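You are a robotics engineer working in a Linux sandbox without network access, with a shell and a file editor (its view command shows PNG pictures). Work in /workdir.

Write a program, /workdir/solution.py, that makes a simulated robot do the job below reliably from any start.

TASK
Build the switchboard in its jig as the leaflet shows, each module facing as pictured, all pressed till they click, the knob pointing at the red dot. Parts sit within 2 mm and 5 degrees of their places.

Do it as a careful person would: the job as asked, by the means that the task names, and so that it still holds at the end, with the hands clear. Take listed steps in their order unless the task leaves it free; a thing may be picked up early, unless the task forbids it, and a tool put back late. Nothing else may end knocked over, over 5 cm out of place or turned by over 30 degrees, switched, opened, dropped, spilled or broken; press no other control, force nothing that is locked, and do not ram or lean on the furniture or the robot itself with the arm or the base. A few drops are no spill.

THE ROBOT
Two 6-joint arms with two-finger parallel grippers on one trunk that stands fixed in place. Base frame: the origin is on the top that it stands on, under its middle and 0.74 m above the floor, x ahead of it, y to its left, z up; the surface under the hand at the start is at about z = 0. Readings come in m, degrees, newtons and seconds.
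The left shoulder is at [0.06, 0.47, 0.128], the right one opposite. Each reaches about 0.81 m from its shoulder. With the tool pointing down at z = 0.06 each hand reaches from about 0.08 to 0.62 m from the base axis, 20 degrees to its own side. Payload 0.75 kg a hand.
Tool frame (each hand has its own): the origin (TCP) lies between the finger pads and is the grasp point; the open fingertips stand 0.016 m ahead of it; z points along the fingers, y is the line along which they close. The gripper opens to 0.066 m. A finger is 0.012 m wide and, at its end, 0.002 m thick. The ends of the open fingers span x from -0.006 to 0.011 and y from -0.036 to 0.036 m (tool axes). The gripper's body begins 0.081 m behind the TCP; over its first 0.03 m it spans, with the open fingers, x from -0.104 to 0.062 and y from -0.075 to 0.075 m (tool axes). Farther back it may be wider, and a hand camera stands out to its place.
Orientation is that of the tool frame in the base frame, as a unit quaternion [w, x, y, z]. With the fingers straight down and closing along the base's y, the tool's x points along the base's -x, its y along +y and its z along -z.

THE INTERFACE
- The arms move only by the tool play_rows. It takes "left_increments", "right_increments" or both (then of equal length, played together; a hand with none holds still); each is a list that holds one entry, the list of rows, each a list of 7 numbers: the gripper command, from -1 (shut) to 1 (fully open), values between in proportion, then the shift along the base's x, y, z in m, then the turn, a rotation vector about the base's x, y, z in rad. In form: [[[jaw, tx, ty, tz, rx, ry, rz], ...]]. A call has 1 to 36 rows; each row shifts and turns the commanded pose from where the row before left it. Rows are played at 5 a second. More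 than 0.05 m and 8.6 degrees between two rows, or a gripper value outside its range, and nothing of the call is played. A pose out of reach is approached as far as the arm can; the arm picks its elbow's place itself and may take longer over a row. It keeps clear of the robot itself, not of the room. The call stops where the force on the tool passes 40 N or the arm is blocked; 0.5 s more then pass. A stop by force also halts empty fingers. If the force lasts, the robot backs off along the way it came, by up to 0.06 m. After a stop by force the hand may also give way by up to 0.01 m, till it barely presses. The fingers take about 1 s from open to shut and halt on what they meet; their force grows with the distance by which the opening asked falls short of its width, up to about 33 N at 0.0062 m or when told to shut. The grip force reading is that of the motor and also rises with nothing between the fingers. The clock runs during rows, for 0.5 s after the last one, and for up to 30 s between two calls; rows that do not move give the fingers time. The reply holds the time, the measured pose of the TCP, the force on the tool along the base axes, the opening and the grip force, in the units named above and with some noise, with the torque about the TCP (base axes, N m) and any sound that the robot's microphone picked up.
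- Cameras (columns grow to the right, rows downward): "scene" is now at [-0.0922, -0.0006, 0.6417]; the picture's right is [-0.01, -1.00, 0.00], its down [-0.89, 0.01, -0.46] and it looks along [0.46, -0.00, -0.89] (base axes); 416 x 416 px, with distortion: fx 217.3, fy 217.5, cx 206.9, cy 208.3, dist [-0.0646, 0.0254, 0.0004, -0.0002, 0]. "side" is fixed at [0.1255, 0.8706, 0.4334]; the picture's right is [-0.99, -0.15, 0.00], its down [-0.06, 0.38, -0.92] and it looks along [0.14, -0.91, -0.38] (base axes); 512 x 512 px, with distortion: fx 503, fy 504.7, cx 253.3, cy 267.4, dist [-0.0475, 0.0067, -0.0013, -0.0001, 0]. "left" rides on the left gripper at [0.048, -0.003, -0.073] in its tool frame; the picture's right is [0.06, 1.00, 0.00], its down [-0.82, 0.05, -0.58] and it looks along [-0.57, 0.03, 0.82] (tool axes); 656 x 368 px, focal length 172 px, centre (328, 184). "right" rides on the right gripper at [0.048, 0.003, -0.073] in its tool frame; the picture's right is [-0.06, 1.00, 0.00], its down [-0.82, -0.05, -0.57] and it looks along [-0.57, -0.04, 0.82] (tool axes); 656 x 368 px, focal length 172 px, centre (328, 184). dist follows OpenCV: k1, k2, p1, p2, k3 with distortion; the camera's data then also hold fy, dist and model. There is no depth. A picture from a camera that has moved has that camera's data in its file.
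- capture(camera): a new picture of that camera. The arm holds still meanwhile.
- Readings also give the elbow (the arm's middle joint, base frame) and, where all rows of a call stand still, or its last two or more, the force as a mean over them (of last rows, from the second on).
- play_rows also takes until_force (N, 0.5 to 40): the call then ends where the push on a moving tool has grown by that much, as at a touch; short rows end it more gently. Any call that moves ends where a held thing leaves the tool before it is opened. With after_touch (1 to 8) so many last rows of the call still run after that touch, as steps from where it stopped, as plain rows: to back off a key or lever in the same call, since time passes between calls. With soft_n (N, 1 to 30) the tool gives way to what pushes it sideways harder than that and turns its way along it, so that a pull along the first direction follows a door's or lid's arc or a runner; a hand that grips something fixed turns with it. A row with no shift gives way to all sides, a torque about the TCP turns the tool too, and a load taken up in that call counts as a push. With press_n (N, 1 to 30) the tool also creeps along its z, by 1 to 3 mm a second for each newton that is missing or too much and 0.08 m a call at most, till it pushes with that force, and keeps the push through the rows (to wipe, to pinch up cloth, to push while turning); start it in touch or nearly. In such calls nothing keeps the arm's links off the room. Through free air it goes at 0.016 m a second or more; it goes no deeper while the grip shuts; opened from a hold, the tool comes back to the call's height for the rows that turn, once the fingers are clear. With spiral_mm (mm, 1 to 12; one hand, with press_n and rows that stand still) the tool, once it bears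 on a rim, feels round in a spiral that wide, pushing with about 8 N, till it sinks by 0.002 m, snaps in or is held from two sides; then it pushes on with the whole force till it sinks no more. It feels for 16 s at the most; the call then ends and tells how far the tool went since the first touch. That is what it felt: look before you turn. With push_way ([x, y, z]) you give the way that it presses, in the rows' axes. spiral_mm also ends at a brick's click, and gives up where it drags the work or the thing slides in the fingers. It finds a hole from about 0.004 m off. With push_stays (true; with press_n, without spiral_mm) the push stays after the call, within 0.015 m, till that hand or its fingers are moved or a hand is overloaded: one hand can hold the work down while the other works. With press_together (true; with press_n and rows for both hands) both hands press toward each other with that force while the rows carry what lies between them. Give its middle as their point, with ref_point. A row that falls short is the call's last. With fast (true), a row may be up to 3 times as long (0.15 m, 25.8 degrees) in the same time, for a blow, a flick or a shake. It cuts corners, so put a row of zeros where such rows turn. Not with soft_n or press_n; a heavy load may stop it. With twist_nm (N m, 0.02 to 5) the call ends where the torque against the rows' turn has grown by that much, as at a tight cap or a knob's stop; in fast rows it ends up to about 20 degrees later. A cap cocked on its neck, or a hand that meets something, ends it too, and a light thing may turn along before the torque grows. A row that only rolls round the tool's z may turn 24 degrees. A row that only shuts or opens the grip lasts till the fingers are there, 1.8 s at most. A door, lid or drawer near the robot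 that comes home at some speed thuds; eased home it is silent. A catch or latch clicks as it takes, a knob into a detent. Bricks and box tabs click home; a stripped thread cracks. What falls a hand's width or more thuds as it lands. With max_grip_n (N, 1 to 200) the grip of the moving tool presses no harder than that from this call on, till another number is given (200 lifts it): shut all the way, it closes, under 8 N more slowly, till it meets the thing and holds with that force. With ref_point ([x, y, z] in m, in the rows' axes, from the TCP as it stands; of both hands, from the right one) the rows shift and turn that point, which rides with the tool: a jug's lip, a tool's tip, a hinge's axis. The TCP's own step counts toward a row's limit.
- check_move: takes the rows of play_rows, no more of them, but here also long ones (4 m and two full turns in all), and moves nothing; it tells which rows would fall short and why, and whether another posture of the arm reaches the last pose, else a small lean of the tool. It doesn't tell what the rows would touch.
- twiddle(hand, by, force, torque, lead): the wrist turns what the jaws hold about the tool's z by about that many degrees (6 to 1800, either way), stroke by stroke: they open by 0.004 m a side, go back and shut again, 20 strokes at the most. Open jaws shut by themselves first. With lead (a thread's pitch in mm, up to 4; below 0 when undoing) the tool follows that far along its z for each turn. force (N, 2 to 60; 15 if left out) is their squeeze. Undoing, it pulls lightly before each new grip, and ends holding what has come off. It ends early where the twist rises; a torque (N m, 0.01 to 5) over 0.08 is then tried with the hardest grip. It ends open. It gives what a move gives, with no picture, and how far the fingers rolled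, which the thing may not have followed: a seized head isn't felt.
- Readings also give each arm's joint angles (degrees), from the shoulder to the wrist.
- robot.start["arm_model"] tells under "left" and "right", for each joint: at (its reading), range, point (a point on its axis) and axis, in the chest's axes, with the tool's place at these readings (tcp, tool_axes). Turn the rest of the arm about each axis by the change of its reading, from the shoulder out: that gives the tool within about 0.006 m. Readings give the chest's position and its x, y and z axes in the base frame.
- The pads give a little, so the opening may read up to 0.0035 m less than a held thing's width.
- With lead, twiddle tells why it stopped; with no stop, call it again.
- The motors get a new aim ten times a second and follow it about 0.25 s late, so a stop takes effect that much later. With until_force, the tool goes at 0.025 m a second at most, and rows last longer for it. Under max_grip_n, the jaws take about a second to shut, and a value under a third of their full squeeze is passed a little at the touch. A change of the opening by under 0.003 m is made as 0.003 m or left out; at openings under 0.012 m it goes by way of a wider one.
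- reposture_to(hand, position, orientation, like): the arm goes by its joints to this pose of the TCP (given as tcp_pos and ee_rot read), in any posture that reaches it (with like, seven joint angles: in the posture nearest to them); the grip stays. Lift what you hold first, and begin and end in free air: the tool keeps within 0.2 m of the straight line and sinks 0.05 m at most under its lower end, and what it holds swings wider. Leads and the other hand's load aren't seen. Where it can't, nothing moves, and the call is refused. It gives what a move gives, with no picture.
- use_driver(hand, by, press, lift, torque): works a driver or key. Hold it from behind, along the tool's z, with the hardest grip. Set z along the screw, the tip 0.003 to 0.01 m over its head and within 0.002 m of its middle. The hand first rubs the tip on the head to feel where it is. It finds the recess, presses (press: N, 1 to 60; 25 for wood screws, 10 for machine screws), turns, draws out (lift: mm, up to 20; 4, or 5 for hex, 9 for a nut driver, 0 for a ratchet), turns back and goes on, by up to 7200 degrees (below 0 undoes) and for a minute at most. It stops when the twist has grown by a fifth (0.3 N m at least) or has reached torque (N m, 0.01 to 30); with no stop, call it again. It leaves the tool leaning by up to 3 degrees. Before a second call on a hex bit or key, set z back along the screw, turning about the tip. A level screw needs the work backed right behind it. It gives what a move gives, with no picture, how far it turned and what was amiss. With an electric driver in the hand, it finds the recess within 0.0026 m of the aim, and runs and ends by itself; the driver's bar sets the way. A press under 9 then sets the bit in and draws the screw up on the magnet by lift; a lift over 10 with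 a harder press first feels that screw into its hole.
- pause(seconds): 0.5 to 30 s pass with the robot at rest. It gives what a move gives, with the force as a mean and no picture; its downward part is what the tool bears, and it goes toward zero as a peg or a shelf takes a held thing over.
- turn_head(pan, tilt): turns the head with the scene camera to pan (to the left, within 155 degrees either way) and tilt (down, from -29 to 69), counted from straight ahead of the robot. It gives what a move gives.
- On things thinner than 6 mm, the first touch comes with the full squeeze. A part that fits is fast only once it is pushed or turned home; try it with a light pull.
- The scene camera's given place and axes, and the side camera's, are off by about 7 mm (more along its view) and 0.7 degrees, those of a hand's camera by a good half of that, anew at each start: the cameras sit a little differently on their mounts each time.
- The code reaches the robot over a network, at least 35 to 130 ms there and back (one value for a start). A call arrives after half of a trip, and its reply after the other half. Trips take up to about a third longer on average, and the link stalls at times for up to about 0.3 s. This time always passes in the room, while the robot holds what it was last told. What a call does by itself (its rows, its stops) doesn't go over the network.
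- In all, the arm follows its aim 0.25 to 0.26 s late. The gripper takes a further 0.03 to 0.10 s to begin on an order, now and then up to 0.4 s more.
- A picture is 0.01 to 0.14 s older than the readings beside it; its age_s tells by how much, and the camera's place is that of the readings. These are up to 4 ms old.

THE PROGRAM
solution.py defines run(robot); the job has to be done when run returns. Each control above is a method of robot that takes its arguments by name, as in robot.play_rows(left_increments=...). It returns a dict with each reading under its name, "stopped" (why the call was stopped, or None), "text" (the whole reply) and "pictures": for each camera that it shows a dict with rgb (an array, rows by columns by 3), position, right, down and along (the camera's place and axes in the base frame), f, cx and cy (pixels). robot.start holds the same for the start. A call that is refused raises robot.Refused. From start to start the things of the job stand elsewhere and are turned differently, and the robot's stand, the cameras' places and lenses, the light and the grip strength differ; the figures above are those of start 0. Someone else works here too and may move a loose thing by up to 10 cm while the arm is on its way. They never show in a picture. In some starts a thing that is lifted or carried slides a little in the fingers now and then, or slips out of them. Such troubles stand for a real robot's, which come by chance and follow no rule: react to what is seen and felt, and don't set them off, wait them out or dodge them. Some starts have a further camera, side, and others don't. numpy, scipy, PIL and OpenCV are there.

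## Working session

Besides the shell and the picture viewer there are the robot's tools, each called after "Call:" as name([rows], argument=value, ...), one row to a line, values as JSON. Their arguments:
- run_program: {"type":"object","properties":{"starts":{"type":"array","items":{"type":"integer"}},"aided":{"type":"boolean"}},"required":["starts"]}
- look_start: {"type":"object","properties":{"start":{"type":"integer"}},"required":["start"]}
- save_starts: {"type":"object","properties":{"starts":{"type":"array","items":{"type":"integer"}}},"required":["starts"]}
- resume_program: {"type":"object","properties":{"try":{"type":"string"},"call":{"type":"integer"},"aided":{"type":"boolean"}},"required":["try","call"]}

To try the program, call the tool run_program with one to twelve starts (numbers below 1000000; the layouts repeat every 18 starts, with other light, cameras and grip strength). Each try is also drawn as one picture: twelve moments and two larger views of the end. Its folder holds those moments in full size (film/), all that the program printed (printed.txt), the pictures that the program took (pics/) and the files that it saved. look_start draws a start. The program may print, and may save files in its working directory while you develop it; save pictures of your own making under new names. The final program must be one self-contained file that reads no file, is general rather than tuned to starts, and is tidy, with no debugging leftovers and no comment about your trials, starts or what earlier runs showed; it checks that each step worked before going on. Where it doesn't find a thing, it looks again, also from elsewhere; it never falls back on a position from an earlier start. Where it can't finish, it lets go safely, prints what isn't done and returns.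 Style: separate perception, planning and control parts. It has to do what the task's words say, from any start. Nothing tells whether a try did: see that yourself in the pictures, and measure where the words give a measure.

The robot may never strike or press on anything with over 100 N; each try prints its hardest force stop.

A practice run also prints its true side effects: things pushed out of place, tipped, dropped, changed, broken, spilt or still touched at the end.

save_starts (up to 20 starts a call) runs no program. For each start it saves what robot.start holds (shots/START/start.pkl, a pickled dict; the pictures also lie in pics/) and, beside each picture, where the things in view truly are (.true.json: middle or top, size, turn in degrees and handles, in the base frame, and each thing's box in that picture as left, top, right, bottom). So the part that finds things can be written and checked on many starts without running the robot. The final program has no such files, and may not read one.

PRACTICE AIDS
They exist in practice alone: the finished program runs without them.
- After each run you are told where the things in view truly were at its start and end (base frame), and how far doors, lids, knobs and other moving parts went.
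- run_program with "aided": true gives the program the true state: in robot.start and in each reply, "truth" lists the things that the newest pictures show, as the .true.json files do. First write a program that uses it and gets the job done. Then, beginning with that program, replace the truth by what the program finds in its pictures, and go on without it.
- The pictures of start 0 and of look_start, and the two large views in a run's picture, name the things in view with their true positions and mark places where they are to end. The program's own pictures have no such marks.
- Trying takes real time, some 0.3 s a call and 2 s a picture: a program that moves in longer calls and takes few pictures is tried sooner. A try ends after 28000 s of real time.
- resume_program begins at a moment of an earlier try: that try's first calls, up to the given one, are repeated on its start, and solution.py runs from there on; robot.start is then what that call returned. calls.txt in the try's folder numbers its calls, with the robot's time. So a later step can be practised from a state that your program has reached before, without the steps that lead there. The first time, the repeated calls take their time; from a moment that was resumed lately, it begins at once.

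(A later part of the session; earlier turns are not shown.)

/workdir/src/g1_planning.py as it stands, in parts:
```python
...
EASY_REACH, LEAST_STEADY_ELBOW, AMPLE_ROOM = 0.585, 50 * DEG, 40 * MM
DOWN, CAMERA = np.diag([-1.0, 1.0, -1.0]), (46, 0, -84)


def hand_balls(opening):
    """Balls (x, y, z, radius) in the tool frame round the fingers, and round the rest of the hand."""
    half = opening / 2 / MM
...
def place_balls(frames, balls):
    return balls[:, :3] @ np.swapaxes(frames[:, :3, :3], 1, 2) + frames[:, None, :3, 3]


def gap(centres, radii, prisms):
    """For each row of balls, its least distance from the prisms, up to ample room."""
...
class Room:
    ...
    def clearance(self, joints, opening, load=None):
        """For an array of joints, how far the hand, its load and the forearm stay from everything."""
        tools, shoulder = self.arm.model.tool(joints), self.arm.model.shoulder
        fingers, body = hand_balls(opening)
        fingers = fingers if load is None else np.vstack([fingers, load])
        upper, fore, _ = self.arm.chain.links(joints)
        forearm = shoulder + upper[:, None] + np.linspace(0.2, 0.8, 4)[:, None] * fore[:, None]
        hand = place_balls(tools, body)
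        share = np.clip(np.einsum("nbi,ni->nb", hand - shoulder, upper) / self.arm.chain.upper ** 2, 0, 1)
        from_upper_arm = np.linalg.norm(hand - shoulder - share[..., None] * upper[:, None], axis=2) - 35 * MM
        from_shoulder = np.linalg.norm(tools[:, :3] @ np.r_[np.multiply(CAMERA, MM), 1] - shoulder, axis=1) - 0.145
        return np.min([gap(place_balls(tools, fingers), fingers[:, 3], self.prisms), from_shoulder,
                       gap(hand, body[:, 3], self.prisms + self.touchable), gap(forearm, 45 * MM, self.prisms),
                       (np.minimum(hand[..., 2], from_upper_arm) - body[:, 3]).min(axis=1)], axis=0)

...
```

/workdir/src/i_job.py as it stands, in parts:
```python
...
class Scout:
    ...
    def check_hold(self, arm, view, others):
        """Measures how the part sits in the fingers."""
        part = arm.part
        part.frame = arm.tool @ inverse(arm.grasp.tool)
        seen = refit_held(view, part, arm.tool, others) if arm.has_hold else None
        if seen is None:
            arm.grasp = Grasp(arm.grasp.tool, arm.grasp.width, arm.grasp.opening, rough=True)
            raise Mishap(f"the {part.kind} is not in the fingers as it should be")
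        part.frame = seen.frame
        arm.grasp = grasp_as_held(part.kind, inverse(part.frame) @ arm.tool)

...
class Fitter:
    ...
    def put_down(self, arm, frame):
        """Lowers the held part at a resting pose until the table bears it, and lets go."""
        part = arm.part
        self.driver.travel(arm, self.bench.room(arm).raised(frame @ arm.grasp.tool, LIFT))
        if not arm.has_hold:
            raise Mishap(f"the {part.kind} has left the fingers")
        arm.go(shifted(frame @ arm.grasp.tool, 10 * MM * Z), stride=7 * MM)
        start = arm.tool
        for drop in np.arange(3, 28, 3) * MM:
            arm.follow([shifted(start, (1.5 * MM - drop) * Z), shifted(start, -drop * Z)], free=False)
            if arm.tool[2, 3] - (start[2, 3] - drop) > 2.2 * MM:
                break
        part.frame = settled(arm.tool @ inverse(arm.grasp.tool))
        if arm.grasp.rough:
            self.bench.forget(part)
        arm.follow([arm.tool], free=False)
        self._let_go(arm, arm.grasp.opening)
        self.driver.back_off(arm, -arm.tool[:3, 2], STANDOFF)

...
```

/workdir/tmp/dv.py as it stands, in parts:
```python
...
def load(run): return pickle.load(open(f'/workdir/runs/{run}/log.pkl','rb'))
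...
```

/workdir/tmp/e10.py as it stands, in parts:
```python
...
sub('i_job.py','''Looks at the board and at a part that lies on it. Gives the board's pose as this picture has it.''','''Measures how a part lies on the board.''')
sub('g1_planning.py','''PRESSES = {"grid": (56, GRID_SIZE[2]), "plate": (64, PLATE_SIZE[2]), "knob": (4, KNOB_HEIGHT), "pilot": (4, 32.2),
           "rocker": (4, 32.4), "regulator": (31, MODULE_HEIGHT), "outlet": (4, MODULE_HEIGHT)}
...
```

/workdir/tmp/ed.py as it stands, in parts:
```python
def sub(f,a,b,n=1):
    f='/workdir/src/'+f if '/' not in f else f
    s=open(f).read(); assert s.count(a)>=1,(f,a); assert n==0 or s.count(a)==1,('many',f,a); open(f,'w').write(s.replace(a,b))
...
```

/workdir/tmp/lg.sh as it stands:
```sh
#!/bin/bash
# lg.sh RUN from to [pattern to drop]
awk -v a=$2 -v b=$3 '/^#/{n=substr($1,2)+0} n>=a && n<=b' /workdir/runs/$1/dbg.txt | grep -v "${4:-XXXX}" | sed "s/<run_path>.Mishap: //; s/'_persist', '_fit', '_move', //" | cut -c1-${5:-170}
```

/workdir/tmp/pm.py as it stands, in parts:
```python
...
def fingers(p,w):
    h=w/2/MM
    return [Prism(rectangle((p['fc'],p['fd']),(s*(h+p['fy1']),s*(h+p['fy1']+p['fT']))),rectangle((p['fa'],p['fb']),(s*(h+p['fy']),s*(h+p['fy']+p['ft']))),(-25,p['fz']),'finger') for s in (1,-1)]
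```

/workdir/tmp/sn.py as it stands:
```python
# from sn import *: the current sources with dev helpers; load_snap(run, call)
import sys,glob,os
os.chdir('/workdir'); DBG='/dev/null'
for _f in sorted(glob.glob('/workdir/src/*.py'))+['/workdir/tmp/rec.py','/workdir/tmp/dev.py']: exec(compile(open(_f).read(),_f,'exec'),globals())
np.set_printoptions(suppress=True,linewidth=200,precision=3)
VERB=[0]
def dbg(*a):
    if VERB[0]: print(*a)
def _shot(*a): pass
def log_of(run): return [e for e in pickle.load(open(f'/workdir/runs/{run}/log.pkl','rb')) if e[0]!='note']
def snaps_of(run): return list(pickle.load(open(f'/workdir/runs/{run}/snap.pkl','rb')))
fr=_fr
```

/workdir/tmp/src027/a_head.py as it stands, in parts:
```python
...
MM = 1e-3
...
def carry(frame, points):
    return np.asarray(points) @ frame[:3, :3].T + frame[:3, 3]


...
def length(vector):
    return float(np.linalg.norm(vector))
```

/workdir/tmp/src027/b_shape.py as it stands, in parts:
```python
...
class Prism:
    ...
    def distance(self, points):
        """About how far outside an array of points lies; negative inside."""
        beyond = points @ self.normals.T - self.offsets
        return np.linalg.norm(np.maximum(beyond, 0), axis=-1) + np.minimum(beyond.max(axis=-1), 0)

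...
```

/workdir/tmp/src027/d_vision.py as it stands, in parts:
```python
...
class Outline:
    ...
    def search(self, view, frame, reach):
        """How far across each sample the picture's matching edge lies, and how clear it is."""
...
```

```bash
cd /workdir/tmp && cat > q5.py <<'E'
from sn import *
import re
rows=pickle.load(open('tmp/near.pkl','rb'))
out=[]
for run,n,side,hit,q,T,sh,op,text in rows:
    f,b=hand_balls(op); P=carry(T,b[:,:3]); d=np.linalg.norm((P-sh)[:,:2],axis=1)-b[:,3]
    F=carry(T,f[:,:3]); df=(np.linalg.norm((F-sh)[:,:2],axis=1)-f[:,3]).min()
    k=d.argmin(); cam=carry(T,np.multiply(CAMERA,MM))
    out.append((d.min(),run,n,side,hit,np.degrees(q).round(),k,(P[k]-sh*(1,1,0)).round(3),round(df,3),round(length(cam-sh),3),round(length(T[:3,3]-sh),3),round(length((T[:3,3]-sh)[:2]),3)))
out.sort(key=lambda o:o[0])
for o in out[:50]: print(round(o[0],3),*o[1:])
print()
for o in out[50:]:
    if o[4]: print(round(o[0],3),*o[1:])
E
python3 q5.py
```

```text
0.033 025_start24 709 left False [   4. -130.  134.    0.   86.    7.] 6 [0.058 0.01  0.226] 0.09 0.114 0.105 0.104
0.059 027_start33 42 right False [  15. -120.  138.   -1.   74.  137.] 8 [ 0.08  -0.04   0.205] 0.083 0.174 0.129 0.127
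0.061 027_start26 298 right False [  40. -108.  140.   -1.   60. -150.] 8 [0.037 0.083 0.163] 0.122 0.198 0.167 0.153
0.063 027_start26 301 right False [  40. -103.  142.   -1.   54. -151.] 8 [0.041 0.083 0.143] 0.127 0.201 0.179 0.156
0.064 027_start26 300 right False [  40. -104.  142.   -2.   54. -151.] 8 [0.041 0.084 0.144] 0.126 0.201 0.18 0.157
0.064 025_start24 246 right False [  25. -115.  133.    5.   84.  -22.] 6 [0.084 0.031 0.205] 0.099 0.118 0.115 0.115
0.064 027_start26 302 right False [  40. -109.  137.   -1.   65. -151.] 8 [0.042 0.085 0.183] 0.127 0.205 0.164 0.156
0.065 025_start25 416 right False [  36. -123.  135.   -2.   78.   31.] 6 [0.06  0.069 0.205] 0.096 0.119 0.128 0.128
0.065 025_start24 245 right True [  25. -113.  136.    5.   79.  -21.] 6 [0.085 0.033 0.187] 0.102 0.109 0.121 0.118
0.067 027_start26 296 right False [  41. -112.  133.   -2.   70. -149.] 8 [0.041 0.088 0.205] 0.127 0.211 0.161 0.159
0.068 027_start26 36 right False [  28. -115.  135.   -1.   71.   84.] 2 [0.09  0.039 0.197] 0.09 0.165 0.154 0.152
0.069 025_start25 363 right False [  52. -124.  136.   -0.   77.  -41.] 5 [0.024 0.096 0.211] 0.085 0.123 0.129 0.128
0.074 025_start33 40 right False [  12. -113.  135.   -0.   70.   74.] 2 [0.104 0.006 0.193] 0.093 0.159 0.156 0.153
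0.075 025_start24 339 right False [  29. -111.  131.    5.   84.    3.] 6 [0.082 0.059 0.211] 0.111 0.13 0.127 0.126
0.076 025_start24 429 left False [   4. -110.  131.   -1.   85.    7.] 6 [0.101 0.01  0.21 ] 0.112 0.13 0.124 0.123
0.077 025_start24 428 left True [   3. -104.  138.   -0.   71.    7.] 6 [0.102 0.01  0.158] 0.114 0.107 0.14 0.126
0.077 027_start25 536 left True [-56. -98. 139. -36.  77. -37.] 5 [ 0.033 -0.102  0.152] 0.097 0.164 0.168 0.162
0.078 027_start21 42 right False [   4. -112.  134.   -1.   69.   96.] 2 [0.107 0.013 0.194] 0.099 0.182 0.163 0.161
0.079 027_start21 254 right False [ -20. -108.  132.   23.   79.   63.] 2 [ 0.108 -0.015  0.202] 0.101 0.186 0.161 0.16
0.08 027_start21 253 right True [ -19. -101.  139.   25.   66.   57.] 2 [ 0.109 -0.014  0.15 ] 0.103 0.169 0.174 0.162
0.081 024_start10 46 right False [  56. -117.  136.    1.   68.   54.] 2 [0.085 0.071 0.194] 0.102 0.144 0.157 0.156
0.081 025_start25 415 right True [  36. -113.  141.   -2.   63.   31.] 6 [0.073 0.078 0.156] 0.111 0.11 0.155 0.144
0.081 024_start10 208 right False [  65. -110.  141.    2.   60.    9.] 6 [0.035 0.101 0.146] 0.13 0.109 0.165 0.151
0.081 025_start24 338 right True [  29. -104.  137.    5.   70.    3.] 6 [0.087 0.062 0.157] 0.117 0.111 0.147 0.133
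0.082 024_start10 207 right False [  65. -102.  145.    2.   48.    9.] 6 [0.035 0.102 0.107] 0.131 0.11 0.185 0.152
0.082 024_start10 206 right False [  65. -103.  145.    2.   48.    8.] 6 [0.036 0.102 0.108] 0.132 0.11 0.185 0.152
0.082 025_start25 362 right True [  52. -116.  140.   -1.   65.  -41.] 5 [0.032 0.108 0.173] 0.099 0.117 0.15 0.142
0.083 027_start21 251 right False [ -20. -103.  137.   24.   69.   58.] 2 [ 0.111 -0.018  0.164] 0.105 0.174 0.171 0.164
0.083 024_start10 204 right False [  64. -108.  142.    2.   55.    8.] 6 [0.038 0.102 0.133] 0.134 0.109 0.173 0.154
0.084 025_start23 448 right False [  42. -119.  134.   -2.   73.   37.] 6 [0.064 0.089 0.199] 0.11 0.131 0.148 0.148
0.084 027_start24 57 left False [ -18. -102.  136.   -0.   56. -153.] 8 [0.114 0.002 0.16 ] 0.156 0.226 0.196 0.183
0.084 025_start24 425 right False [  40. -110.  135.    6.   78.  -47.] 6 [0.097 0.053 0.179] 0.089 0.121 0.127 0.122
0.084 025_start24 526 right False [  41. -110.  135.    5.   78.  -46.] 6 [0.096 0.055 0.179] 0.09 0.122 0.127 0.122
0.084 025_start23 328 left False [ -41. -108.  138.   -1.   65.  -13.] 6 [ 0.075 -0.081  0.157] 0.127 0.114 0.158 0.147
0.085 025_start24 614 right False [  40. -110.  135.    6.   78.  -46.] 6 [0.097 0.054 0.179] 0.091 0.122 0.129 0.124
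0.085 025_start24 706 right False [  39. -110.  135.    6.   78.  -48.] 0 [0.045 0.101 0.153] 0.09 0.122 0.129 0.124
0.086 027_start24 56 left False [ -18.  -94.  140.   -0.   45. -153.] 8 [0.116 0.002 0.121] 0.158 0.229 0.215 0.185
0.086 027_start24 55 left False [ -18.  -94.  140.   -0.   45. -153.] 8 [0.116 0.002 0.121] 0.155 0.229 0.215 0.185
0.087 025_start23 447 right True [  43. -114.  140.   -3.   62.   37.] 6 [0.067 0.091 0.156] 0.113 0.116 0.16 0.151
0.087 027_start24 53 left False [ -18.  -98.  138.   -0.   51. -153.] 8 [0.117 0.002 0.141] 0.156 0.229 0.206 0.186
0.088 025_start24 617 left True [   6. -105.  135.    1.   73.  -18.] 6 [ 0.114 -0.001  0.172] 0.117 0.122 0.145 0.137
0.088 025_start23 357 right False [  43. -114.  141.   -3.   61.   38.] 6 [0.066 0.093 0.154] 0.114 0.117 0.162 0.152
0.088 024_start10 202 right False [  65. -111.  137.    2.   65.   10.] 6 [0.037 0.108 0.169] 0.136 0.121 0.163 0.157
0.089 027_start24 51 left False [ -18. -104.  133.   -0.   61. -153.] 8 [0.119 0.    0.181] 0.159 0.234 0.195 0.189
0.09 025_start23 529 right False [  59. -114.  141.   -3.   61.  -35.] 6 [0.085 0.078 0.156] 0.108 0.119 0.161 0.15
0.09 027_start21 44 right False [  63. -109.  132.   -0.   68.   96.] 2 [0.05  0.109 0.192] 0.111 0.193 0.176 0.173
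0.09 027_start25 286 right True [  65.  -93.  134.   24.   75. -136.] 0 [0.018 0.114 0.116] 0.097 0.185 0.164 0.153
0.091 027_start21 258 right False [ -36.  -98.  131.   30.   87. -134.] 5 [ 0.109 -0.052  0.193] 0.102 0.183 0.16 0.16
0.091 025_start23 418 left False [ -42. -107.  137.   -1.   65.  -14.] 6 [ 0.077 -0.089  0.158] 0.131 0.121 0.163 0.153
0.092 025_start23 500 left False [ -42. -107.  137.   -1.   65.  -14.] 6 [ 0.077 -0.089  0.159] 0.132 0.122 0.164 0.154

0.092 025_start24 152 right True [  20. -106.  134.    3.   75.   23.] 6 [0.101 0.062 0.18 ] 0.11 0.129 0.144 0.139
0.093 027_start21 257 right True [ -36.  -90.  135.   31.   76. -140.] 5 [ 0.11  -0.054  0.144] 0.104 0.185 0.171 0.161
0.093 027_start25 290 right True [ 64. -91. 134.  24.  74.  42.] 1 [0.025 0.115 0.109] 0.099 0.167 0.167 0.154
0.094 025_start24 529 left True [  -2. -104.  134.   -1.   73.   29.] 6 [0.119 0.015 0.17 ] 0.112 0.127 0.147 0.139
0.095 027_start21 245 right True [-36. -90. 135.  30.  75.  37.] 2 [ 0.111 -0.059  0.14 ] 0.105 0.17 0.173 0.162
0.099 027_start21 249 right True [ -39.  -84.  134.   32.   78. -147.] 0 [ 0.118 -0.036  0.102] 0.106 0.193 0.174 0.162
0.109 025_start23 360 left True [ 28. -99. 130.   0.  78. -29.] 6 [0.128 0.043 0.177] 0.117 0.144 0.15 0.144
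0.109 025_start31 469 right True [ 29. -98. 133.   3.  72.  28.] 6 [0.102 0.089 0.161] 0.116 0.139 0.158 0.146
```

```bash
cd /workdir/tmp && cat > q6.py <<'E'
from sn import *
rows=pickle.load(open('tmp/near.pkl','rb'))
rows=[r for r in rows if length(carry(r[5],np.multiply(CAMERA,MM))-r[6])>0.15]
hit=np.array([r[3] for r in rows]); print(hit.sum(),len(rows))
res=[]
for y in (40,55,75,90):
  for z in (-30,-50,-70,-92,-110):
    for dz in (0,-0.03,-0.06):
      d=np.array([min(length(carry(r[5],np.array([0,s*y,z])*MM)-r[6]-dz*Z) for s in (1,-1)) for r in rows])
      res.append((int((d[~hit]<d[hit].max()).sum()),y,z,dz,np.sort(d[hit]).round(3),np.sort(d[~hit])[:6].round(3)))
for r in sorted(res,key=lambda r:r[0])[:8]: print(*r)
E
python3 q6.py
```

```text
7 184
1 40 -70 -0.06 [0.137 0.137 0.143 0.143 0.144 0.144 0.144] [0.143 0.145 0.145 0.145 0.146 0.147]
1 75 -50 -0.06 [0.098 0.098 0.103 0.103 0.104 0.104 0.104] [0.103 0.104 0.105 0.106 0.107 0.107]
1 90 -30 -0.06 [0.077 0.078 0.08  0.08  0.08  0.08  0.081] [0.08  0.081 0.081 0.081 0.082 0.085]
2 55 -50 -0.06 [0.116 0.116 0.12  0.12  0.12  0.12  0.121] [0.12  0.121 0.122 0.122 0.122 0.124]
2 55 -70 -0.06 [0.124 0.124 0.131 0.131 0.132 0.132 0.132] [0.131 0.132 0.132 0.134 0.134 0.135]
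3 55 -30 -0.06 [0.109 0.109 0.11  0.111 0.112 0.112 0.113] [0.11  0.111 0.112 0.113 0.114 0.116]
3 75 -30 -0.06 [0.091 0.092 0.092 0.092 0.094 0.094 0.094] [0.093 0.094 0.094 0.095 0.095 0.098]
3 75 -70 -0.06 [0.108 0.108 0.115 0.115 0.116 0.118 0.119] [0.115 0.117 0.117 0.119 0.119 0.12 ]
```

```bash
cd /workdir/tmp && cat > e1.py <<'E'
from ed import *
sub('g1_planning.py','''        from_shoulder = np.linalg.norm(tools[:, :3] @ np.r_[np.multiply(CAMERA, MM), 1] - shoulder, axis=1) - 0.145
        return np.min([gap(place_balls(tools, fingers), fingers[:, 3], self.prisms), from_shoulder,
''','''        guarded = place_balls(tools, GUARDS) - shoulder + np.outer(GUARDS[:, 3], Z)
        return np.min([gap(place_balls(tools, fingers), fingers[:, 3], self.prisms),
                       (np.linalg.norm(guarded, axis=2) - GUARDS[:, 4]).min(axis=1),
''')
sub('g1_planning.py','''DOWN, CAMERA = np.diag([-1.0, 1.0, -1.0]), (46, 0, -84)
''','''DOWN, CAMERA = np.diag([-1.0, 1.0, -1.0]), (46, 0, -84)

# The robot keeps points of its hand (x, y, z) from a point so far under its shoulder, by such a distance.
GUARDS = np.array([(*CAMERA, 0, 145), (0, 75, -50, 60, 108), (0, -75, -50, 60, 108)]) * MM
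''')
E
python3 e1.py; cd /workdir; (python3 tmp/p1.py 0 0 1 2 3 4 5 6 7 8 > tmp/pa.txt 2>&1 &) ; (python3 tmp/p1.py 0 9 10 11 12 13 14 15 16 17 > tmp/pb.txt 2>&1 &); bash tmp/lg.sh 027_start34 385 560 "XXX" 170
```

```text
#385 623s SECURED plate
#385 623s PICK right knob (0.372,-0.032,0.002) upright y-163 lean 1 w25 
#388 632s    refit knob -> knob 0.98 [ 0.3 -0.2 -2.3  1.2  0.7  0.5]
#390 634s    refit knob -> knob 0.96 [ 0.1  0.1 -0.7  2.1  0.4  0.6]
#392 637s   jaw 0 -> 23.9
#394 639s    held knob -> 1.00 slip [-0.1 -0.2 -0.  -0.4  0.7  0.5]
#394 639s SEAT right knob
#396 643s    held knob -> 0.98 slip [-0.   0.   0.  -0.1 -1.   0.3]
#396 643s    sight board [ 0.3  0.3 -0.3  0.  -0.4  0. ] part in board [24.4  1.1 87.3  0.6  0.  -0.6]
#397 644s       step 1 to z 82.0 err [-0.4 -0.6  0.8 -0.  -0.1] [-4.4 -6.4 -0.4]
#398 646s       step 3 to z 73.0 err [-1.3 -0.5  0.8 -0.1  0.1] [-0.3  1.2  2.8]
#399 646s    held knob -> 0.96 slip [-0.  -0.  -0.   0.1 -0.3  0.1]
#399 646s    sight board [ 0.1  0.2  0.1  0.1 -0.1  0.2] part in board [21.8 -0.4 73.7  0.1 -0.  -0.2]
#400 647s       step nudge err [ 1.5  0.2  0.2  0.2 -0.7 -0.1] [-0.6 -0.1  1.8]
#401 648s       step nudge err [-0.9 -0.4  0.9  0.1 -0.2 -0.2] [-1.4 -2.2  0.3]
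#402 649s       step nudge err [-0.7  0.   2.3  0.2 -0.3 -0.1] [-0.4 -1.8  2. ]
#403 650s       step nudge err [-1.2  0.5  1.3  0.2 -0.4 -0. ] [-0.8 -2.5  2.3]
#404 650s       step nudge err [ 0.2  0.3 -0.8  0.1 -1.1 -0.1] [-3.6 -6.7 -0.7]
#405 651s       step nudge err [-1.2  0.9  0.9  0.2 -0.7 -0.1] [0.7 0.2 2.2]
#406 652s       step nudge err [-1.4  1.   2.2  0.2 -0.7 -0.1] [0.9 1.4 7.7]
#407 653s       step nudge err [-1.4  0.9  4.   0.2 -0.7 -0.1] [-2.  -5.2  6.1]
#408 653s    held knob -> 0.98 slip [-0.  -0.  -0.   0.1  0.2  0.1]
#408 653s    sight board [ 0.   0.1  0.   0.  -0.  -0.1] part in board [21.7  1.  59.1 -0.  -0.8 -0.1]
#409 655s       step 5 to z 77.1 err [ 0.   0.2 -4.  -0.1 -0. ] [ 0.7  1.  -3.4]
#410 656s       step 1 to z 80.5 err [-0.4  0.8  1.2  0.1 -0. ] [ 3.   8.5 -0.3]
#411 657s       step 3 to z 71.5 err [ 0.6 -2.3  0.8  0.1 -0. ] [0.9 1.8 0.6]
#412 657s    held knob -> 0.97 slip [-0.  -0.  -0.   0.1 -0.8  0.1]
#412 657s    sight board [-0.1 -0.2 -0.3 -0.1  0.  -0. ] part in board [23.5 -2.2 72.6  0.9  0.   0.1]
#413 658s       step nudge err [ 0.1 -1.5  1.8  1.  -0.1  0.1] [-0.9 -0.2  1.9]
#414 659s       step nudge err [ 0.3 -0.3  0.4  1.1 -0.6  0.3] [-2.6 -5.4 -0.6]
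#415 660s       step nudge err [ 0.5 -0.4  0.5  1.  -0.7  0.3] [-1.4 -2.6  1.1]
#416 661s       step nudge err [ 0.1 -0.2  1.6  1.1 -0.6  0.3] [ 0.7 -0.3  2.1]
#417 662s       step nudge err [ 0.1 -0.3  1.9  1.  -0.7  0.3] [-0.8 -2.1  2.1]
#418 662s       step nudge err [-0.8  0.3  3.1  1.1 -0.6  0.3] [ 0.7 -0.1  1. ]
#419 663s       step nudge err [-1.   0.5  3.3  1.1 -0.6  0.3] [-0.6 -2.3  5.7]
#420 664s       step nudge err [-0.9  0.5  5.   1.  -0.7  0.3] [ 1.2  2.2 11.2]
#421 664s    held knob -> 0.98 slip [ 0.  -0.  -0.   0.1 -0.  -0. ]
#421 664s    sight board [0.  0.1 0.2 0.  0.1 0.1] part in board [22.2  0.3 58.3  1.2 -0.8  0.2]
#422 666s       step 5 to z 76.3 err [-2.1  0.2 -2.  -0.1 -0.1] [ 0.7  1.  -3.1]
#423 667s       step 1 to z 81.0 err [-1.3 -0.2  1.   0.2 -0.2] [ 3.3  8.7 -0.2]
#424 668s       step 3 to z 72.0 err [ 2.   0.8  0.4 -0.3  0.3] [2.6 5.1 0.9]
#425 668s    held knob -> 0.98 slip [-0.   0.  -0.   0.1 -1.   0.1]
#425 668s    sight board [-0.1 -0.  -0.1  0.1 -0.  -0.1] part in board [26.1  1.1 72.5  0.7  0.2  0.2]
#426 670s       step nudge err [-0.1  1.   0.9  0.6  0.5  0. ] [0.4 0.9 2.6]
#427 670s       step nudge err [ 1.2  0.2  0.6  0.5  0.3 -0.3] [-0.1 -0.6  1. ]
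#428 671s       step nudge err [-1.5  0.9  0.8  0.6  0.9 -0.3] [ 0.1 -0.1  1.4]
#429 672s       step nudge err [-1.5  0.7  2.5  0.4  0.9 -0.3] [-1.6 -2.4  0.2]
#430 673s       step nudge err [-1.2  0.8  3.7  0.6  0.8 -0.3] [0.1 0.5 2.5]
#431 674s       step nudge err [-0.8  0.5  4.2  0.6  0.8 -0.3] [0.  0.9 2.1]
#432 675s       step nudge err [-0.9  0.6  3.4  0.5  0.7 -0.3] [-0.7 -0.7  2.6]
#433 675s       step nudge err [-0.5  0.4  4.4  0.5  0.7 -0.3] [0.9 1.4 3.3]
#434 675s    held knob -> 1.00 slip [-0.  -0.  -0.   0.  -0.2  0. ]
#434 675s    sight board [ 0.  -0.2  0.2 -0.  -0.   0.1] part in board [23.5  0.4 58.2  0.6  0.7 -0.4]
#435 678s       step 5 to z 76.2 err [ 0.7  0.2 -0.1  0.1 -0.1] [ 0.3  0.4 -2.6]
#436 678s       step 1 to z 81.0 err [ 1.  -0.5  3.1  0.1  0.5] [-2.9 -7.1 -1. ]
#437 680s       step 4 to z 72.0 err [-0.1 -0.2 -1.9 -0.2 -0.3] [ 0.2 -1.4  1.1]
#438 680s    held knob -> 1.00 slip [-0.  -0.  -0.   0.1 -0.5  0.1]
#438 680s    sight board [-0.1 -0.2 -0.  -0.1  0.   0.1] part in board [21.5 -0.1 70.1  0.3 -0.3  0.1]
#439 681s       step nudge err [-0.4  0.6  0.8  0.5 -0.3  0.1] [0.4 0.3 2.8]
#440 682s       step nudge err [ 0.7  0.1  0.5  0.2 -0.8 -0.3] [-1.9 -5.7 -0.6]
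#441 683s       step nudge err [ 0.6 -0.8 -0.1 -0.1 -1.   0. ] [-2.5 -5.4 -0.4]
#442 684s       step nudge err [ 0.  -0.6 -0.7 -0.1 -1.   0. ] [-1.7 -5.   0.6]
#443 684s       step nudge err [-0.7  0.5 -0.5  0.2 -1.   0. ] [-2.3 -6.5  0.1]
#444 685s       step nudge err [-0.2  0.3  1.2  0.1 -1.1  0. ] [-2.3 -4.9  1.4]
#445 686s       step nudge err [ 0.1  0.2  2.7 -0.  -1.5  0. ] [-2.3 -6.7  4.6]
#446 687s       step nudge err [ 0.1  0.2  4.4 -0.  -1.5  0. ] [-1.4 -4.8  7.4]
#447 687s    held knob -> 1.00 slip [ 0.  -0.  -0.   0.1 -0.   0. ]
#447 687s    sight board [ 0.   0.2 -0.1 -0.   0.  -0.1] part in board [22.2  0.2 58.5  0.1 -1.6  0.1]
#448 689s       step 5 to z 76.5 err [-2.5  1.  -1.7  0.  -0. ] [ 0.8  0.6 -3.3]
#449 690s       step 2 to z 82.0 err [ 0.5 -0.7 -0.5 -0.1 -0.3] [3.1 8.2 0.6]
#450 691s       step 3 to z 73.0 err [-0.3  0.3  2.9  0.2  0.4] [0.8 2.6 2.1]
#451 691s    held knob -> 0.98 slip [-0.   0.  -0.   0.  -0.2  0.2]
#451 691s    sight board [ 0.   0.1  0.1 -0.  -0.1  0. ] part in board [22.8  1.6 75.8  0.3  0.5 -0.2]
#452 693s       step nudge err [ 0.7  0.5  0.4 -0.  -0.  -0.2] [-0.2  1.1  2.2]
#453 694s       step nudge err [ 1.   0.1  0.7 -0.  -0.2 -0.2] [-1.2 -2.4  2. ]
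#454 694s       step nudge err [ 1.1  0.2  0.4 -0.1 -0.5 -0.2] [-2.8 -5.1  0.4]
#455 695s       step nudge err [-0.2  0.6  2.   0.1 -0.1 -0.2] [-0.1  0.7  1.5]
#456 696s       step nudge err [-0.4  1.   2.7  0.1 -0.1 -0.2] [-0.7 -0.4  2.1]
#457 697s       step nudge err [ 0.1  0.6  0.1 -0.1 -0.5 -0.2] [-3.1 -4.5  0.4]
#458 698s       step nudge err [ 0.1  0.6  1.8 -0.1 -0.5 -0.2] [-3.1 -6.7  2.4]
#459 698s       step nudge err [-0.   0.6  3.7 -0.1 -0.5 -0.2] [-1.5 -5.8  3.8]
#460 698s    held knob -> 0.99 slip [ 0.  -0.  -0.   0.1  0.1 -0.1]
#460 698s    sight board [-0.1  0.  -0.1  0.1  0.1  0. ] part in board [23.   1.7 58.9 -0.2 -0.7 -0.1]
#461 700s       step 5 to z 76.9 err [ 2.2  0.5 -3.  -0.1 -0.4] [ 0.2 -0.2 -3.6]
#462 702s       step 2 to z 82.0 err [-0.1  0.   1.  -0.1  0.1] [4.2 6.9 0.7]
#463 703s       step 3 to z 73.0 err [0.  1.3 4.2 0.4 0.3] [-0.3  0.9  2.2]
#464 703s    held knob -> 0.97 slip [-0.   0.  -0.  -0.1 -0.1  0.1]
#464 703s    sight board [ 0.3 -0.1  0.  -0.1  0.  -0. ] part in board [23.  -0.2 77.2  0.5  0.4  0. ]
#465 704s       step 1 to z 82.0 err [ 0.1 -1.4 -2.  -0.1  0.2] [-2.3 -6.1 -0.6]
#466 706s       step 2 to z 73.0 err [-0.2  0.1 -0.2  0.1 -0.4] [ 1.  -0.3  1.9]
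#467 706s    held knob -> 0.99 slip [ 0.   0.  -0.  -0.   0.1  0. ]
#467 706s    sight board [-0.3  0.3  0.1 -0.  -0.   0. ] part in board [23.1 -0.7 72.8  0.  -0.3  0. ]
#468 707s       step nudge err [-0.5  0.6  0.4 -0.1 -0.2 -0.2] [0.2 1.1 2.6]
#469 708s       step nudge err [-0.6 -1.2  1.8 -0.7 -0.3 -0.3] [0.7 1.1 2.2]
#470 708s       step nudge err [-0.3 -0.9  1.4 -0.7 -0.5 -0.3] [-1.4 -2.9  0.8]
#471 709s       step nudge err [-0.3 -0.9  2.3 -0.6 -0.5 -0.2] [-0.9 -2.8  2.1]
#472 710s       step nudge err [-0.1 -0.9  0.5 -0.7 -0.7 -0.1] [-2.1 -5.4  0.8]
#473 711s       step nudge err [-0.6 -0.8  0.5 -0.7 -0.8 -0.1] [-2.8 -5.   0.7]
#474 712s       step nudge err [-1.5 -0.2  2.  -0.7 -0.6 -0.1] [-2.2 -4.5  6.5]
#475 712s       step nudge err [-1.5 -0.2  3.9 -0.6 -0.7 -0. ] [-1.8 -3.4  4.1]
#476 712s    held knob -> 1.00 slip [ 0.  -0.  -0.   0.   0.2  0.1]
#476 712s    sight board [ 0.2 -0.3 -0.4 -0.  -0.  -0.1] part in board [21.3 -1.6 59.4 -0.7 -0.7  0. ]
#477 714s       step 5 to z 77.4 err [ 0.4  0.1 -2.7  0.  -0.1] [ 0.1  0.5 -4.3]
#477 714s !!! MISHAP the knob does not enter its seat ['seat', '_enter']
#478 716s SEAT right knob
#480 718s    held knob -> 0.99 slip [-0.   0.  -0.  -0.1 -0.3 -0. ]
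#480 718s    sight board [ 0.2  0.2 -0.4 -0.1 -0.3  0.1] part in board [22.6  0.4 87.4 -0.3 -0.2 -0.2]
#481 719s       step 1 to z 82.0 err [ 0.2  0.4 -1.6 -0.1  0.2] [4.1 8.1 0.5]
#482 720s       step 2 to z 73.0 err [0.1 0.  2.9 0.4 0.2] [0.9 0.9 1.6]
#483 720s    held knob -> 0.98 slip [ 0.  0. -0.  0.  0. -0.]
#483 720s    sight board [ 0.1  0.1  0.1  0.1 -0.1  0. ] part in board [23.   0.1 75.8  0.2  0.1  0.1]
#484 722s       step nudge err [ 0.6 -0.5  0.4  0.  -0.4  0. ] [-0.2  0.4  1.8]
#485 722s       step nudge err [ 0.1 -0.3  0.9  0.  -0.5  0. ] [0.2 1.5 1.9]
#486 723s       step nudge err [-0.2 -0.1  1.2  0.  -0.5  0. ] [1.  0.5 2. ]
#487 724s       step nudge err [-0.7  0.3  1.6  0.  -0.5  0. ] [0.1 0.3 3. ]
#488 725s       step nudge err [-0.1 -0.4 -0.4 -0.2 -0.7  0.1] [-0.7 -2.9  0.4]
#489 726s       step nudge err [-0.8 -0.1  0.3  0.  -0.6 -0.1] [-0.8 -2.2  0.9]
#490 726s       step nudge err [-0.9 -0.1  2.1  0.  -0.6 -0.1] [-0.8 -3.4  4.5]
#491 727s       step nudge err [-0.9  0.   3.9  0.  -0.6 -0.1] [-2.8 -5.5  3.1]
#492 727s    held knob -> 1.00 slip [ 0.  -0.  -0.   0.1  0.2  0.1]
#492 727s    sight board [ 0.   0.  -0.1  0.1  0.1 -0.1] part in board [22.  -0.1 59.  -0.1 -0.8  0. ]
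#493 730s       step 5 to z 77.0 err [ 0.5 -0.9 -2.1 -0.1 -0.3] [ 0.   1.4 -3.3]
#494 730s       step 1 to z 80.5 err [-1.1 -1.9  0.6 -0.2  0. ] [ 3.4  6.9 -0.1]
#495 732s       step 3 to z 71.5 err [-0.   0.4  1.3  0.3  0.3] [0.5 1.9 2. ]
#496 732s    held knob -> 0.99 slip [-0.   0.  -0.  -0.  -0.1  0. ]
#496 732s    sight board [ 0.1  0.1  0.1 -0.1 -0.1  0.1] part in board [23.2  0.5 72.6  0.3  0.4  0. ]
#497 733s       step nudge err [ 0.4  0.1  2.6  0.2  0.3 -0.1] [0.2 0.7 1.8]
#498 734s       step nudge err [ 0.2  0.2  1.3 -0.   0.1 -0.1] [-1.4 -3.7  0.5]
#499 735s       step nudge err [ 0.2  0.2  1.8 -0.   0.1 -0.1] [-0.1 -2.1  0.9]
#500 736s       step nudge err [ 0.3 -0.1  1.2 -0.1 -0.1 -0.1] [-2.  -4.4  0.1]
#501 736s       step nudge err [ 0.5  0.2  1.6 -0.2 -0.3 -0. ] [-0.5 -2.   1.3]
#502 737s       step nudge err [ 0.   0.4  2.2 -0.1 -0.1 -0. ] [-0.9 -0.6  0.8]
#503 738s       step nudge err [-0.   0.3  1.3 -0.3 -0.4 -0.1] [-1.9 -3.4 -0.1]
#504 739s       step nudge err [ 0.   0.2 -0.7 -0.5 -0.7 -0.1] [-3.  -7.2 -1. ]
#505 739s    held knob -> 0.99 slip [ 0. -0. -0. -0.  0. -0.]
#505 739s    sight board [-0.2 -0.1 -0.1 -0.   0.1 -0.1] part in board [22.9  0.2 53.  -0.5 -0.7 -0.1]
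#507 741s   pushed [ 0.4  0.1 -1.   0.   0.  -0.1] [ 1.9  6.  15.5] clicks 4 pops 0
#507 741s   let go (0.239,-0.009,0.051) upright y-90 [ 1.9  6.  15.5]
#508 742s   jaw 34 -> 33.1
#509 744s SECURED knob
#510 748s END cpu 62s
```

```bash
cd /workdir; for r in runs/025* runs/027*; do echo -n "$r: "; awk '/SEAT (left|right) knob/{k=1} k&&/nudge err/{n=1} k&&n&&/part in board/{sub(/.*part in board \[/,""); printf "(%.1f %.1f %.1f) ", $1-23,$2,$3; n=0} /SECURED knob/{printf "OK"}' $r/dbg.txt; echo; done; cat tmp/pa.txt tmp/pb.txt
```

```text
runs/025_start19: 
runs/025_start20: 
runs/025_start21: 
runs/025_start22: (-0.3 0.3 60.5) (0.2 -0.2 54.3) OK
runs/025_start23: 
runs/025_start24: 
runs/025_start25: 
runs/025_start30: (-0.4 -0.0 53.3) OK
runs/025_start31: (0.4 -0.2 53.6) OK
runs/025_start33: 
runs/025_start34: 
runs/025_start35: (-0.7 -0.2 55.2) OK
runs/027_start19: 
runs/027_start20: (0.2 0.2 54.0) OK
runs/027_start21: (0.1 0.2 54.4) OK
runs/027_start23: (-0.2 -0.3 53.5) OK
runs/027_start24: (-0.5 -0.0 58.8) (0.5 -0.1 54.0) OK
runs/027_start25: (0.4 -0.0 55.1) OK
runs/027_start26: (-0.6 -0.1 59.1) (0.2 0.2 53.4) OK
runs/027_start27: (0.3 -0.4 55.2) OK
runs/027_start32: (0.0 -0.0 55.5) OK
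runs/027_start33: (0.2 -0.4 53.0) OK
runs/027_start34: (-1.3 1.0 59.1) (-0.8 0.3 58.3) (0.5 0.4 58.2) (-0.8 0.2 58.5) (0.0 1.7 58.9) (-1.7 -1.6 59.4) (-1.0 -0.1 59.0) (-0.1 0.2 53.0) OK
runs/027_start36: (0.3 -0.0 54.9) OK
```

```bash
cd /workdir; bash tmp/lg.sh 027_start36 440 560 "step" 170;  bash tmp/lg.sh 027_start21 48 75 "step" 170
```

```text
#441 716s    held outlet -> 0.99 slip [ 0.2 -0.  -0.  -0.1  0.1 -0. ]
#441 716s    sight board [ 0.2  0.1  0.1  0.   0.1 -0.1] part in board [69.1  0.3 25.   0.2 -0.   0.1]
#445 720s   pushed [ 0.8  0.2 -0.2  0.4 -0.3 -0.1] [ 4.7  5.1 18.6] clicks 4 pops 0
#445 720s   let go (0.351,-0.106,0.022) upright y-91 [ 4.7  5.1 18.6]
#446 720s   jaw 54 -> 53.1
#447 722s SECURED outlet
#447 722s PICK left plate (0.499,0.295,0.000) upright y60 lean 15 w20 
#450 729s    refit plate -> plate 0.92 [-2.2 -4.5  1.2  0.6 -0.4 -0.2]
#452 731s    refit plate -> plate 0.99 [-0.1  0.7 -0.5  0.3 -0.8 -0. ]
#454 734s   jaw 0 -> 18.8
#456 736s    held plate -> 0.90 slip [-8.8  0.2  1.  -0.2  1.6  0.1]
#456 736s PUT left plate (0.200,0.060,-0.001) upright y-90
#457 740s !!! MISHAP the left arm was stopped ['put_down', 'travel', '_drive', 'follow_joints', '_send']
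#459 742s examine plate [0.392 0.23 ] 2.0
#459 742s    recognise [0.392 0.23 ] -> plate 1.19 (0.443,0.208,0.000) upright y31
#459 742s PICK left plate (0.443,0.208,0.000) upright y31 lean 15 w20 
#461 745s    refit plate -> plate 0.91 [-1.9 -0.8  0.7  0.5 -0.7  0. ]
#463 747s    refit plate -> plate 0.99 [ 0.  -0.1 -0.3  0.1 -0.9  0. ]
#465 750s   jaw 0 -> 18.8
#467 752s    held plate -> 0.99 slip [-0.3  0.2  0.  -0.1  0.2  0.2]
#467 752s SEAT left plate
#469 756s    held plate -> 0.89 slip [-0.3 -0.  -0.  -0.   0.1 -0.1]
#469 756s    sight board [-0.7 -0.6 -0.1 -0.1 -0.4  0.1] part in board [ -1.1   3.6  85.5   0.5   0.5 179.9]
#472 758s    held plate -> 0.94 slip [-0.5  0.1  0.   0.2  0.1  0.1]
#472 758s    sight board [ 0.4 -0.1 -0.  -0.1 -1.   0.4] part in board [ -2.5   3.6  73.9  -3.3  14.9 179.1]
#476 766s    held plate -> 0.98 slip [-0.5 -0.   0.   0.3 -0.1  0. ]
#476 766s    sight board [-0.3 -0.3 -0.1 -0.1  1.1 -0.4] part in board [   1.    -0.7   51.1    0.5    2.5 -179.7]
#480 770s    held plate -> 0.97 slip [-0.2  0.   0.  -0.  -0.  -0. ]
#480 770s    sight board [-0.3 -0.1  0.4  0.2 -0.1  0.2] part in board [ -2.2   2.4  72.4  -3.9  14.2 179.2]
#484 778s    held plate -> 0.88 slip [-0.2 -0.1  0.   0.   0.1 -0. ]
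#484 778s    sight board [-0.   0.2 -0.3 -0.1  0.  -0.2] part in board [   0.7   -0.2   50.3    0.8   -0.2 -179.5]
#484 778s   let go (0.349,-0.039,0.050) upright y90 [ 0.5 -1.7  3.7]
#485 780s   jaw 23 -> 22.8
#487 781s    refit plate -> plate 0.98 [-0.1  0.2  0.  -0.1 -2.1 -0.3]
#487 781s    laid in board [ -0.2  -0.1  40.   -0.1  -3.2 179.7]
#487 781s  PRESS plate owed 1
#491 791s    sight board [ 1.2 -0.5  0.1 -0.6 -0.2 -0.1]
#499 799s   pushed [ 0.4  0.3  0.7  0.1 -0.   0. ] [ 2.9  2.9 26.5] clicks 5 pops 0
#500 801s SECURED plate
#500 801s PICK right knob (0.412,-0.292,0.001) upright y-152 lean 1 w25 
#502 804s    refit knob -> knob 0.96 [ 0.5  1.  -0.2 -0.5 -0.1 -2.8]
#504 806s    refit knob -> knob 0.65 [ 0.1  0.7 -2.2 -1.1 -1.3 -1.3]
#506 810s   jaw 0 -> 24.1
#508 811s    held knob -> 0.91 slip [ 0.2 -0.4 -0.  -0.6  0.7 -0.5]
#508 811s SEAT right knob
#510 815s    held knob -> 0.73 slip [  1.2   0.2  -3.3   1.7 -17.9  -1. ]
#510 815s    sight board [-0.2  0.1 -0.5 -0.1  0.1  0.1] part in board [ 22.6  -1.6  87.6 -17.9   1.8   0.9]
#510 815s !!! MISHAP the knob is not held fit for seating ['seat', '_enter', '_sight_held']
#511 819s PUT right knob (0.350,-0.240,0.000) upright y60
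#518 833s   let go (0.351,-0.237,0.004) upright y60 [1.1 2.  9.2]
#519 836s   jaw 45 -> 45.5
#520 837s PICK right knob (0.351,-0.237,0.004) upright y60 lean 0 w25 
#522 843s    refit knob -> knob 0.80 [ 2.8  0.1 -5.9  0.4 -0.6 14.7]
#522 843s PICK right knob (0.354,-0.237,-0.002) upright y74 lean 1 w25 
#524 845s    refit knob -> knob 0.93 [-0.5 -0.5  1.3 -0.6  0.6  2.8]
#526 847s    refit knob -> knob 0.71 [ 0.3  0.7 -1.5 -1.1  0.3  0.6]
#528 850s   jaw 0 -> 23.8
#530 852s    held knob -> 0.94 slip [ 0.1 -0.4 -0.  -0.4  1.5  0.4]
#530 852s SEAT right knob
#532 858s    held knob -> 0.85 slip [ 0.   0.  -0.  -0.4 -0.6  0.1]
#532 858s    sight board [ 0.2 -0.6  0.2  0.1  0.3 -0.2] part in board [21.8 -0.3 83.9  0.6 -0.5  0.2]
#535 861s    held knob -> 0.92 slip [ 0.  -0.   0.  -0.2  0.  -0. ]
#535 861s    sight board [ 0.2 -0.3 -0.2  0.1 -0.1  0.1] part in board [22.5  0.4 74.9  0.2  0.4 -0.2]
#544 867s    held knob -> 0.92 slip [ 0.   0.1 -0.  -0.2 -0.   0.1]
#544 867s    sight board [-0.5  0.3  0.  -0.1 -0.1 -0.1] part in board [23.3 -0.  54.9 -1.3 -0.5 -0.1]
#548 871s   pushed [ 0.2 -0.9 -2.  -0.2 -0.  -0.3] [ 3.9  2.8 18.3] clicks 6 pops 0
#548 871s   let go (0.351,-0.062,0.050) upright y-91 [ 3.9  2.8 18.3]
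#549 872s   jaw 34 -> 32.3
#550 874s SECURED knob
#551 877s END cpu 93s
#50 89s    refit grid -> grid 1.00 [   3.5    0.8    0.4   -1.3   -0.5 -179.7]
#50 89s PICK left grid (0.198,0.280,0.000) upright y-65 lean 19 w13 
#52 92s    refit grid -> grid 0.92 [-1.  -1.  -0.8 -0.2  0.1 -0.2]
#54 94s    refit grid -> grid 0.84 [ 0.3  0.3  0.1 -0.1 -0.2 -0.1]
#56 98s   jaw 0 -> 12.6
#58 99s    held grid -> 0.81 slip [-0.6 -0.   0.   0.1 -0.9  0.2]
#58 99s PUT left grid (0.200,-0.060,-0.001) upright y90
#59 108s !!! MISHAP the left arm was stopped ['put_down', 'travel', '_drive', 'follow_joints', '_send']
#62 111s examine grid [ 0.2   -0.062] 2.0
#62 111s    recognise [ 0.2   -0.062] -> grid 1.21 (0.200,-0.062,-0.000) upright y92
#62 111s PICK right grid (0.200,-0.062,-0.000) upright y92 lean 0 w26 
#65 122s    refit grid -> grid 0.95 [ 1.9 -0.8 -0.1  0.1 -0.3 -0.1]
#67 124s    refit grid -> grid 0.92 [-0.2 -0.2  0.3  0.  -0.2 -0. ]
#69 127s   jaw 0 -> 25.2
#71 129s    held grid -> 0.87 slip [ 0.2 -0.1 -0.1 -0.   0.6  0.5]
#71 129s SEAT right grid
#73 135s    held grid -> 0.96 slip [-0.  -0.1 -0.  -0.   0.1 -0.1]
#73 135s    sight board [-0.   0.5  0.  -0.2  0.1  0.1] part in board [-2.9 -1.2 86.5  0.1 -0.4  0. ]
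```

```bash
cd /workdir; cat tmp/pa.txt tmp/pb.txt | cut -c1-330; cat > tmp/q7.py <<'E'
from sn import *
import re
for run in sorted(glob.glob('runs/0[12]*/dbg.txt')):
    name=run.split('/')[1]; t0=None
    calls=open(f'runs/{name}/calls.txt').read() if os.path.exists(f'runs/{name}/calls.txt') else ''
    phase=''
    for l in open(run):
        m=re.match(r'#(\d+) (\d+)s',l)
        if not m: continue
        t=int(m[2])
        if 'jaw 0 ->' in l: t0=t; phase='lift'
        if ' SEAT ' in l or ' PUT ' in l: phase=l.split()[2]+' '+l.split()[4]; k=0
        if 'held' in l and 'slip' in l and t0:
            v=np.array(re.search(r'slip \[(.*)\]',l)[1].split(),float)
            if phase!='lift': k+=1
            if (length(v[:3])>3 or length(v[3:])>8) and (phase=='lift' or k<=2): print(name,m[1],phase,k if phase!='lift' else '',t-t0,'s',l.split()[3],v)
        if 'MISHAP' in l and ('was stopped' in l or 'left the fingers' in l or 'not in the fingers' in l) and t0: print(name,m[1],phase,t-t0,'s',l.split('Mishap:')[-1].strip()[:130].replace("'_persist', '_fit', '_move', ",''))
E
python3 tmp/q7.py | grep "^02[2-9]"
```

```text
0 jig [ 0.34 -0.03] cal [7, 7] looks 9: | gri l15(26,27) S15 | pil r21(14,10) l47(20,27) l0(8,8) S0 | roc r32(28,21) r15(14,28) S15 | roc r5(31,19) r47(18,25) r15(6,9) S15 | roc r47(26,23) r0(27,31) S0 | reg r15(22,22) S15 | out r0(11,18) S0 | pla l15(11,14) S15 | kno r0(18,13) S0 29s
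1 jig [ 0.3   0.02] cal [7, 7] looks 9: | gri l0(13,37) S0 | pil l32(41,35) l0(10,8) S0 | roc l25(17,26) l0(29,24) S0 | roc r32(12,25) r15(13,32) S15 | roc r25(13,26) r15(31,24) S15 | reg r0(16,16) S0 | out r0(13,13) S0 | pla l0(15,10) S0 | kno r15(12,33) S15 11s
9 jig [ 0.34  0.01] cal [7, 7] looks 9: | gri l0(13,25) S0 | pil r21(13,5) l47(17,25) l0(27,8) S0 | roc r25(15,27) l15(15,7) S15 | roc l47(8,26) l15(27,9) S15 | roc r21(10,10) r47(19,25) r15(6,11) S15 | reg r15(29,11) S15 | out r0(11,11) S0 | pla l15(12,26) S15 | kno r15(13,26) S15 24s
022_start1 53 SEAT grid 3 s the left arm was stopped ['seat', 'travel', '_drive', 'follow_joints', '_send']
022_start3 365 SEAT rocker 1 4 s rocker [ -1.6   0.4  -5.2   0.9 -17.6   0.5]
022_start3 387 SEAT rocker 1 6 s rocker [ -5.5  -0.4   1.7   0.5 -19.8  -0.2]
022_start3 390 SEAT rocker 2 11 s rocker [ 3.   0.8 -5.7  0.8  1.4  0.5]
022_start3 434 SEAT rocker 2 10 s rocker [  0.6   0.6  -2.7  -0.4 -22.3  -0.2]
022_start3 485 SEAT rocker 2 11 s rocker [ -2.6   0.7  -5.1   0.5 -20.3  -0.1]
022_start3 504 SEAT rocker 1 6 s rocker [  0.5   0.3  -3.3   1.5 -22.    0.2]
022_start3 507 SEAT rocker 2 11 s rocker [-3.9  0.  -1.   0.1 -1.   0. ]
022_start3 529 SEAT rocker 2 11 s rocker [ -3.1   0.6  -3.9   0.2 -19.6  -0.2]
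022_start3 548 SEAT rocker 1 6 s rocker [ -4.9   1.   -7.9   0.1 -23.1   0.6]
022_start4 299 SEAT rocker 1 4 s rocker [ -0.1   0.   -2.   -1.  -10.4  -0.3]
024_start11 76 lift  1 s pilot [-2.6  0.2  1.7 -1.1 -1.8 -0.1]
024_start11 121 lift  1 s rocker [-2.5 -0.6  3.1  0.7  4.3  0.3]
024_start11 318 lift  2 s outlet [-1.9 -0.   4.2 -0.3  1.3 -0.1]
024_start11 413 SEAT knob 44 s the right arm was stopped ['seat', '_push', 'bear', 'follow_joints', '_send']
024_start9 274 SEAT rocker 27 s the left arm was stopped ['seat', '_push', 'bear', 'follow_joints', '_send']
024_start9 294 SEAT rocker 52 s the left arm was stopped ['seat', '_push', 'bear', 'follow_joints', '_send']
025_start19 106 SEAT pilot 24 s the left arm was stopped ['seat', '_let_go', 'set_jaw', '_send']
025_start23 53 SEAT grid 5 s the left arm was stopped ['seat', 'travel', '_drive', 'follow_joints', '_send']
025_start23 150 PUT rocker 7 s the left arm was stopped ['put_down', 'travel', '_drive', 'follow_joints', '_send']
025_start25 263 PUT rocker 24 s the right arm was stopped ['pick', 'go', 'follow', 'follow_joints', '_send']
025_start30 55 SEAT grid 1 11 s grid [-1.8  0.7  5.5  1.3  4.3  0.1]
025_start31 418 SEAT plate 8 s the right arm was stopped ['seat', '_enter', 'go', 'follow', 'follow_joints', '_send']
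025_start31 502 lift  2 s plate [-4.6 -1.5 -0.6  3.   0.3  0.6]
025_start31 504 SEAT plate 1 6 s plate [-1.7 -0.9  4.1  6.4 -1.2 -0.1]
025_start35 57 SEAT grid 4 s the left arm was stopped ['seat', 'travel', '_drive', 'follow_joints', '_send']
025_start35 89 lift  2 s pilot [-0.9 -0.   2.9  1.4 -1.9 -0.1]
027_start20 155 lift  2 s rocker [-0.5  0.8  5.3 -1.3  6.2  0.2]
027_start20 408 lift  1 s knob [ 2.   0.1 -4.1 -0.4  0.2 -0. ]
027_start21 59 PUT grid 10 s the left arm was stopped ['put_down', 'travel', '_drive', 'follow_joints', '_send']
027_start21 430 lift  1 s knob [ 2.  -0.  -4.1 -0.7  0.2  1.4]
027_start23 58 SEAT grid 1 5 s grid [-0.2  0.1  5.8 -0.   0.5  0.2]
027_start36 58 SEAT grid 1 8 s grid [-1.5 -0.1  5.2  0.2 -1.6 -0.1]
027_start36 254 lift  2 s rocker [-2.3  0.5  2.5 -1.9 -2.2 -0.8]
027_start36 274 SEAT rocker 1 9 s rocker [-1.4  0.1  4.5  0.2  2.7  0.1]
027_start36 456 lift  2 s plate [-8.8  0.2  1.  -0.2  1.6  0.1]
027_start36 457 PUT plate 6 s the left arm was stopped ['put_down', 'travel', '_drive', 'follow_joints', '_send']
027_start36 510 SEAT knob 1 5 s knob [  1.2   0.2  -3.3   1.7 -17.9  -1. ]
```

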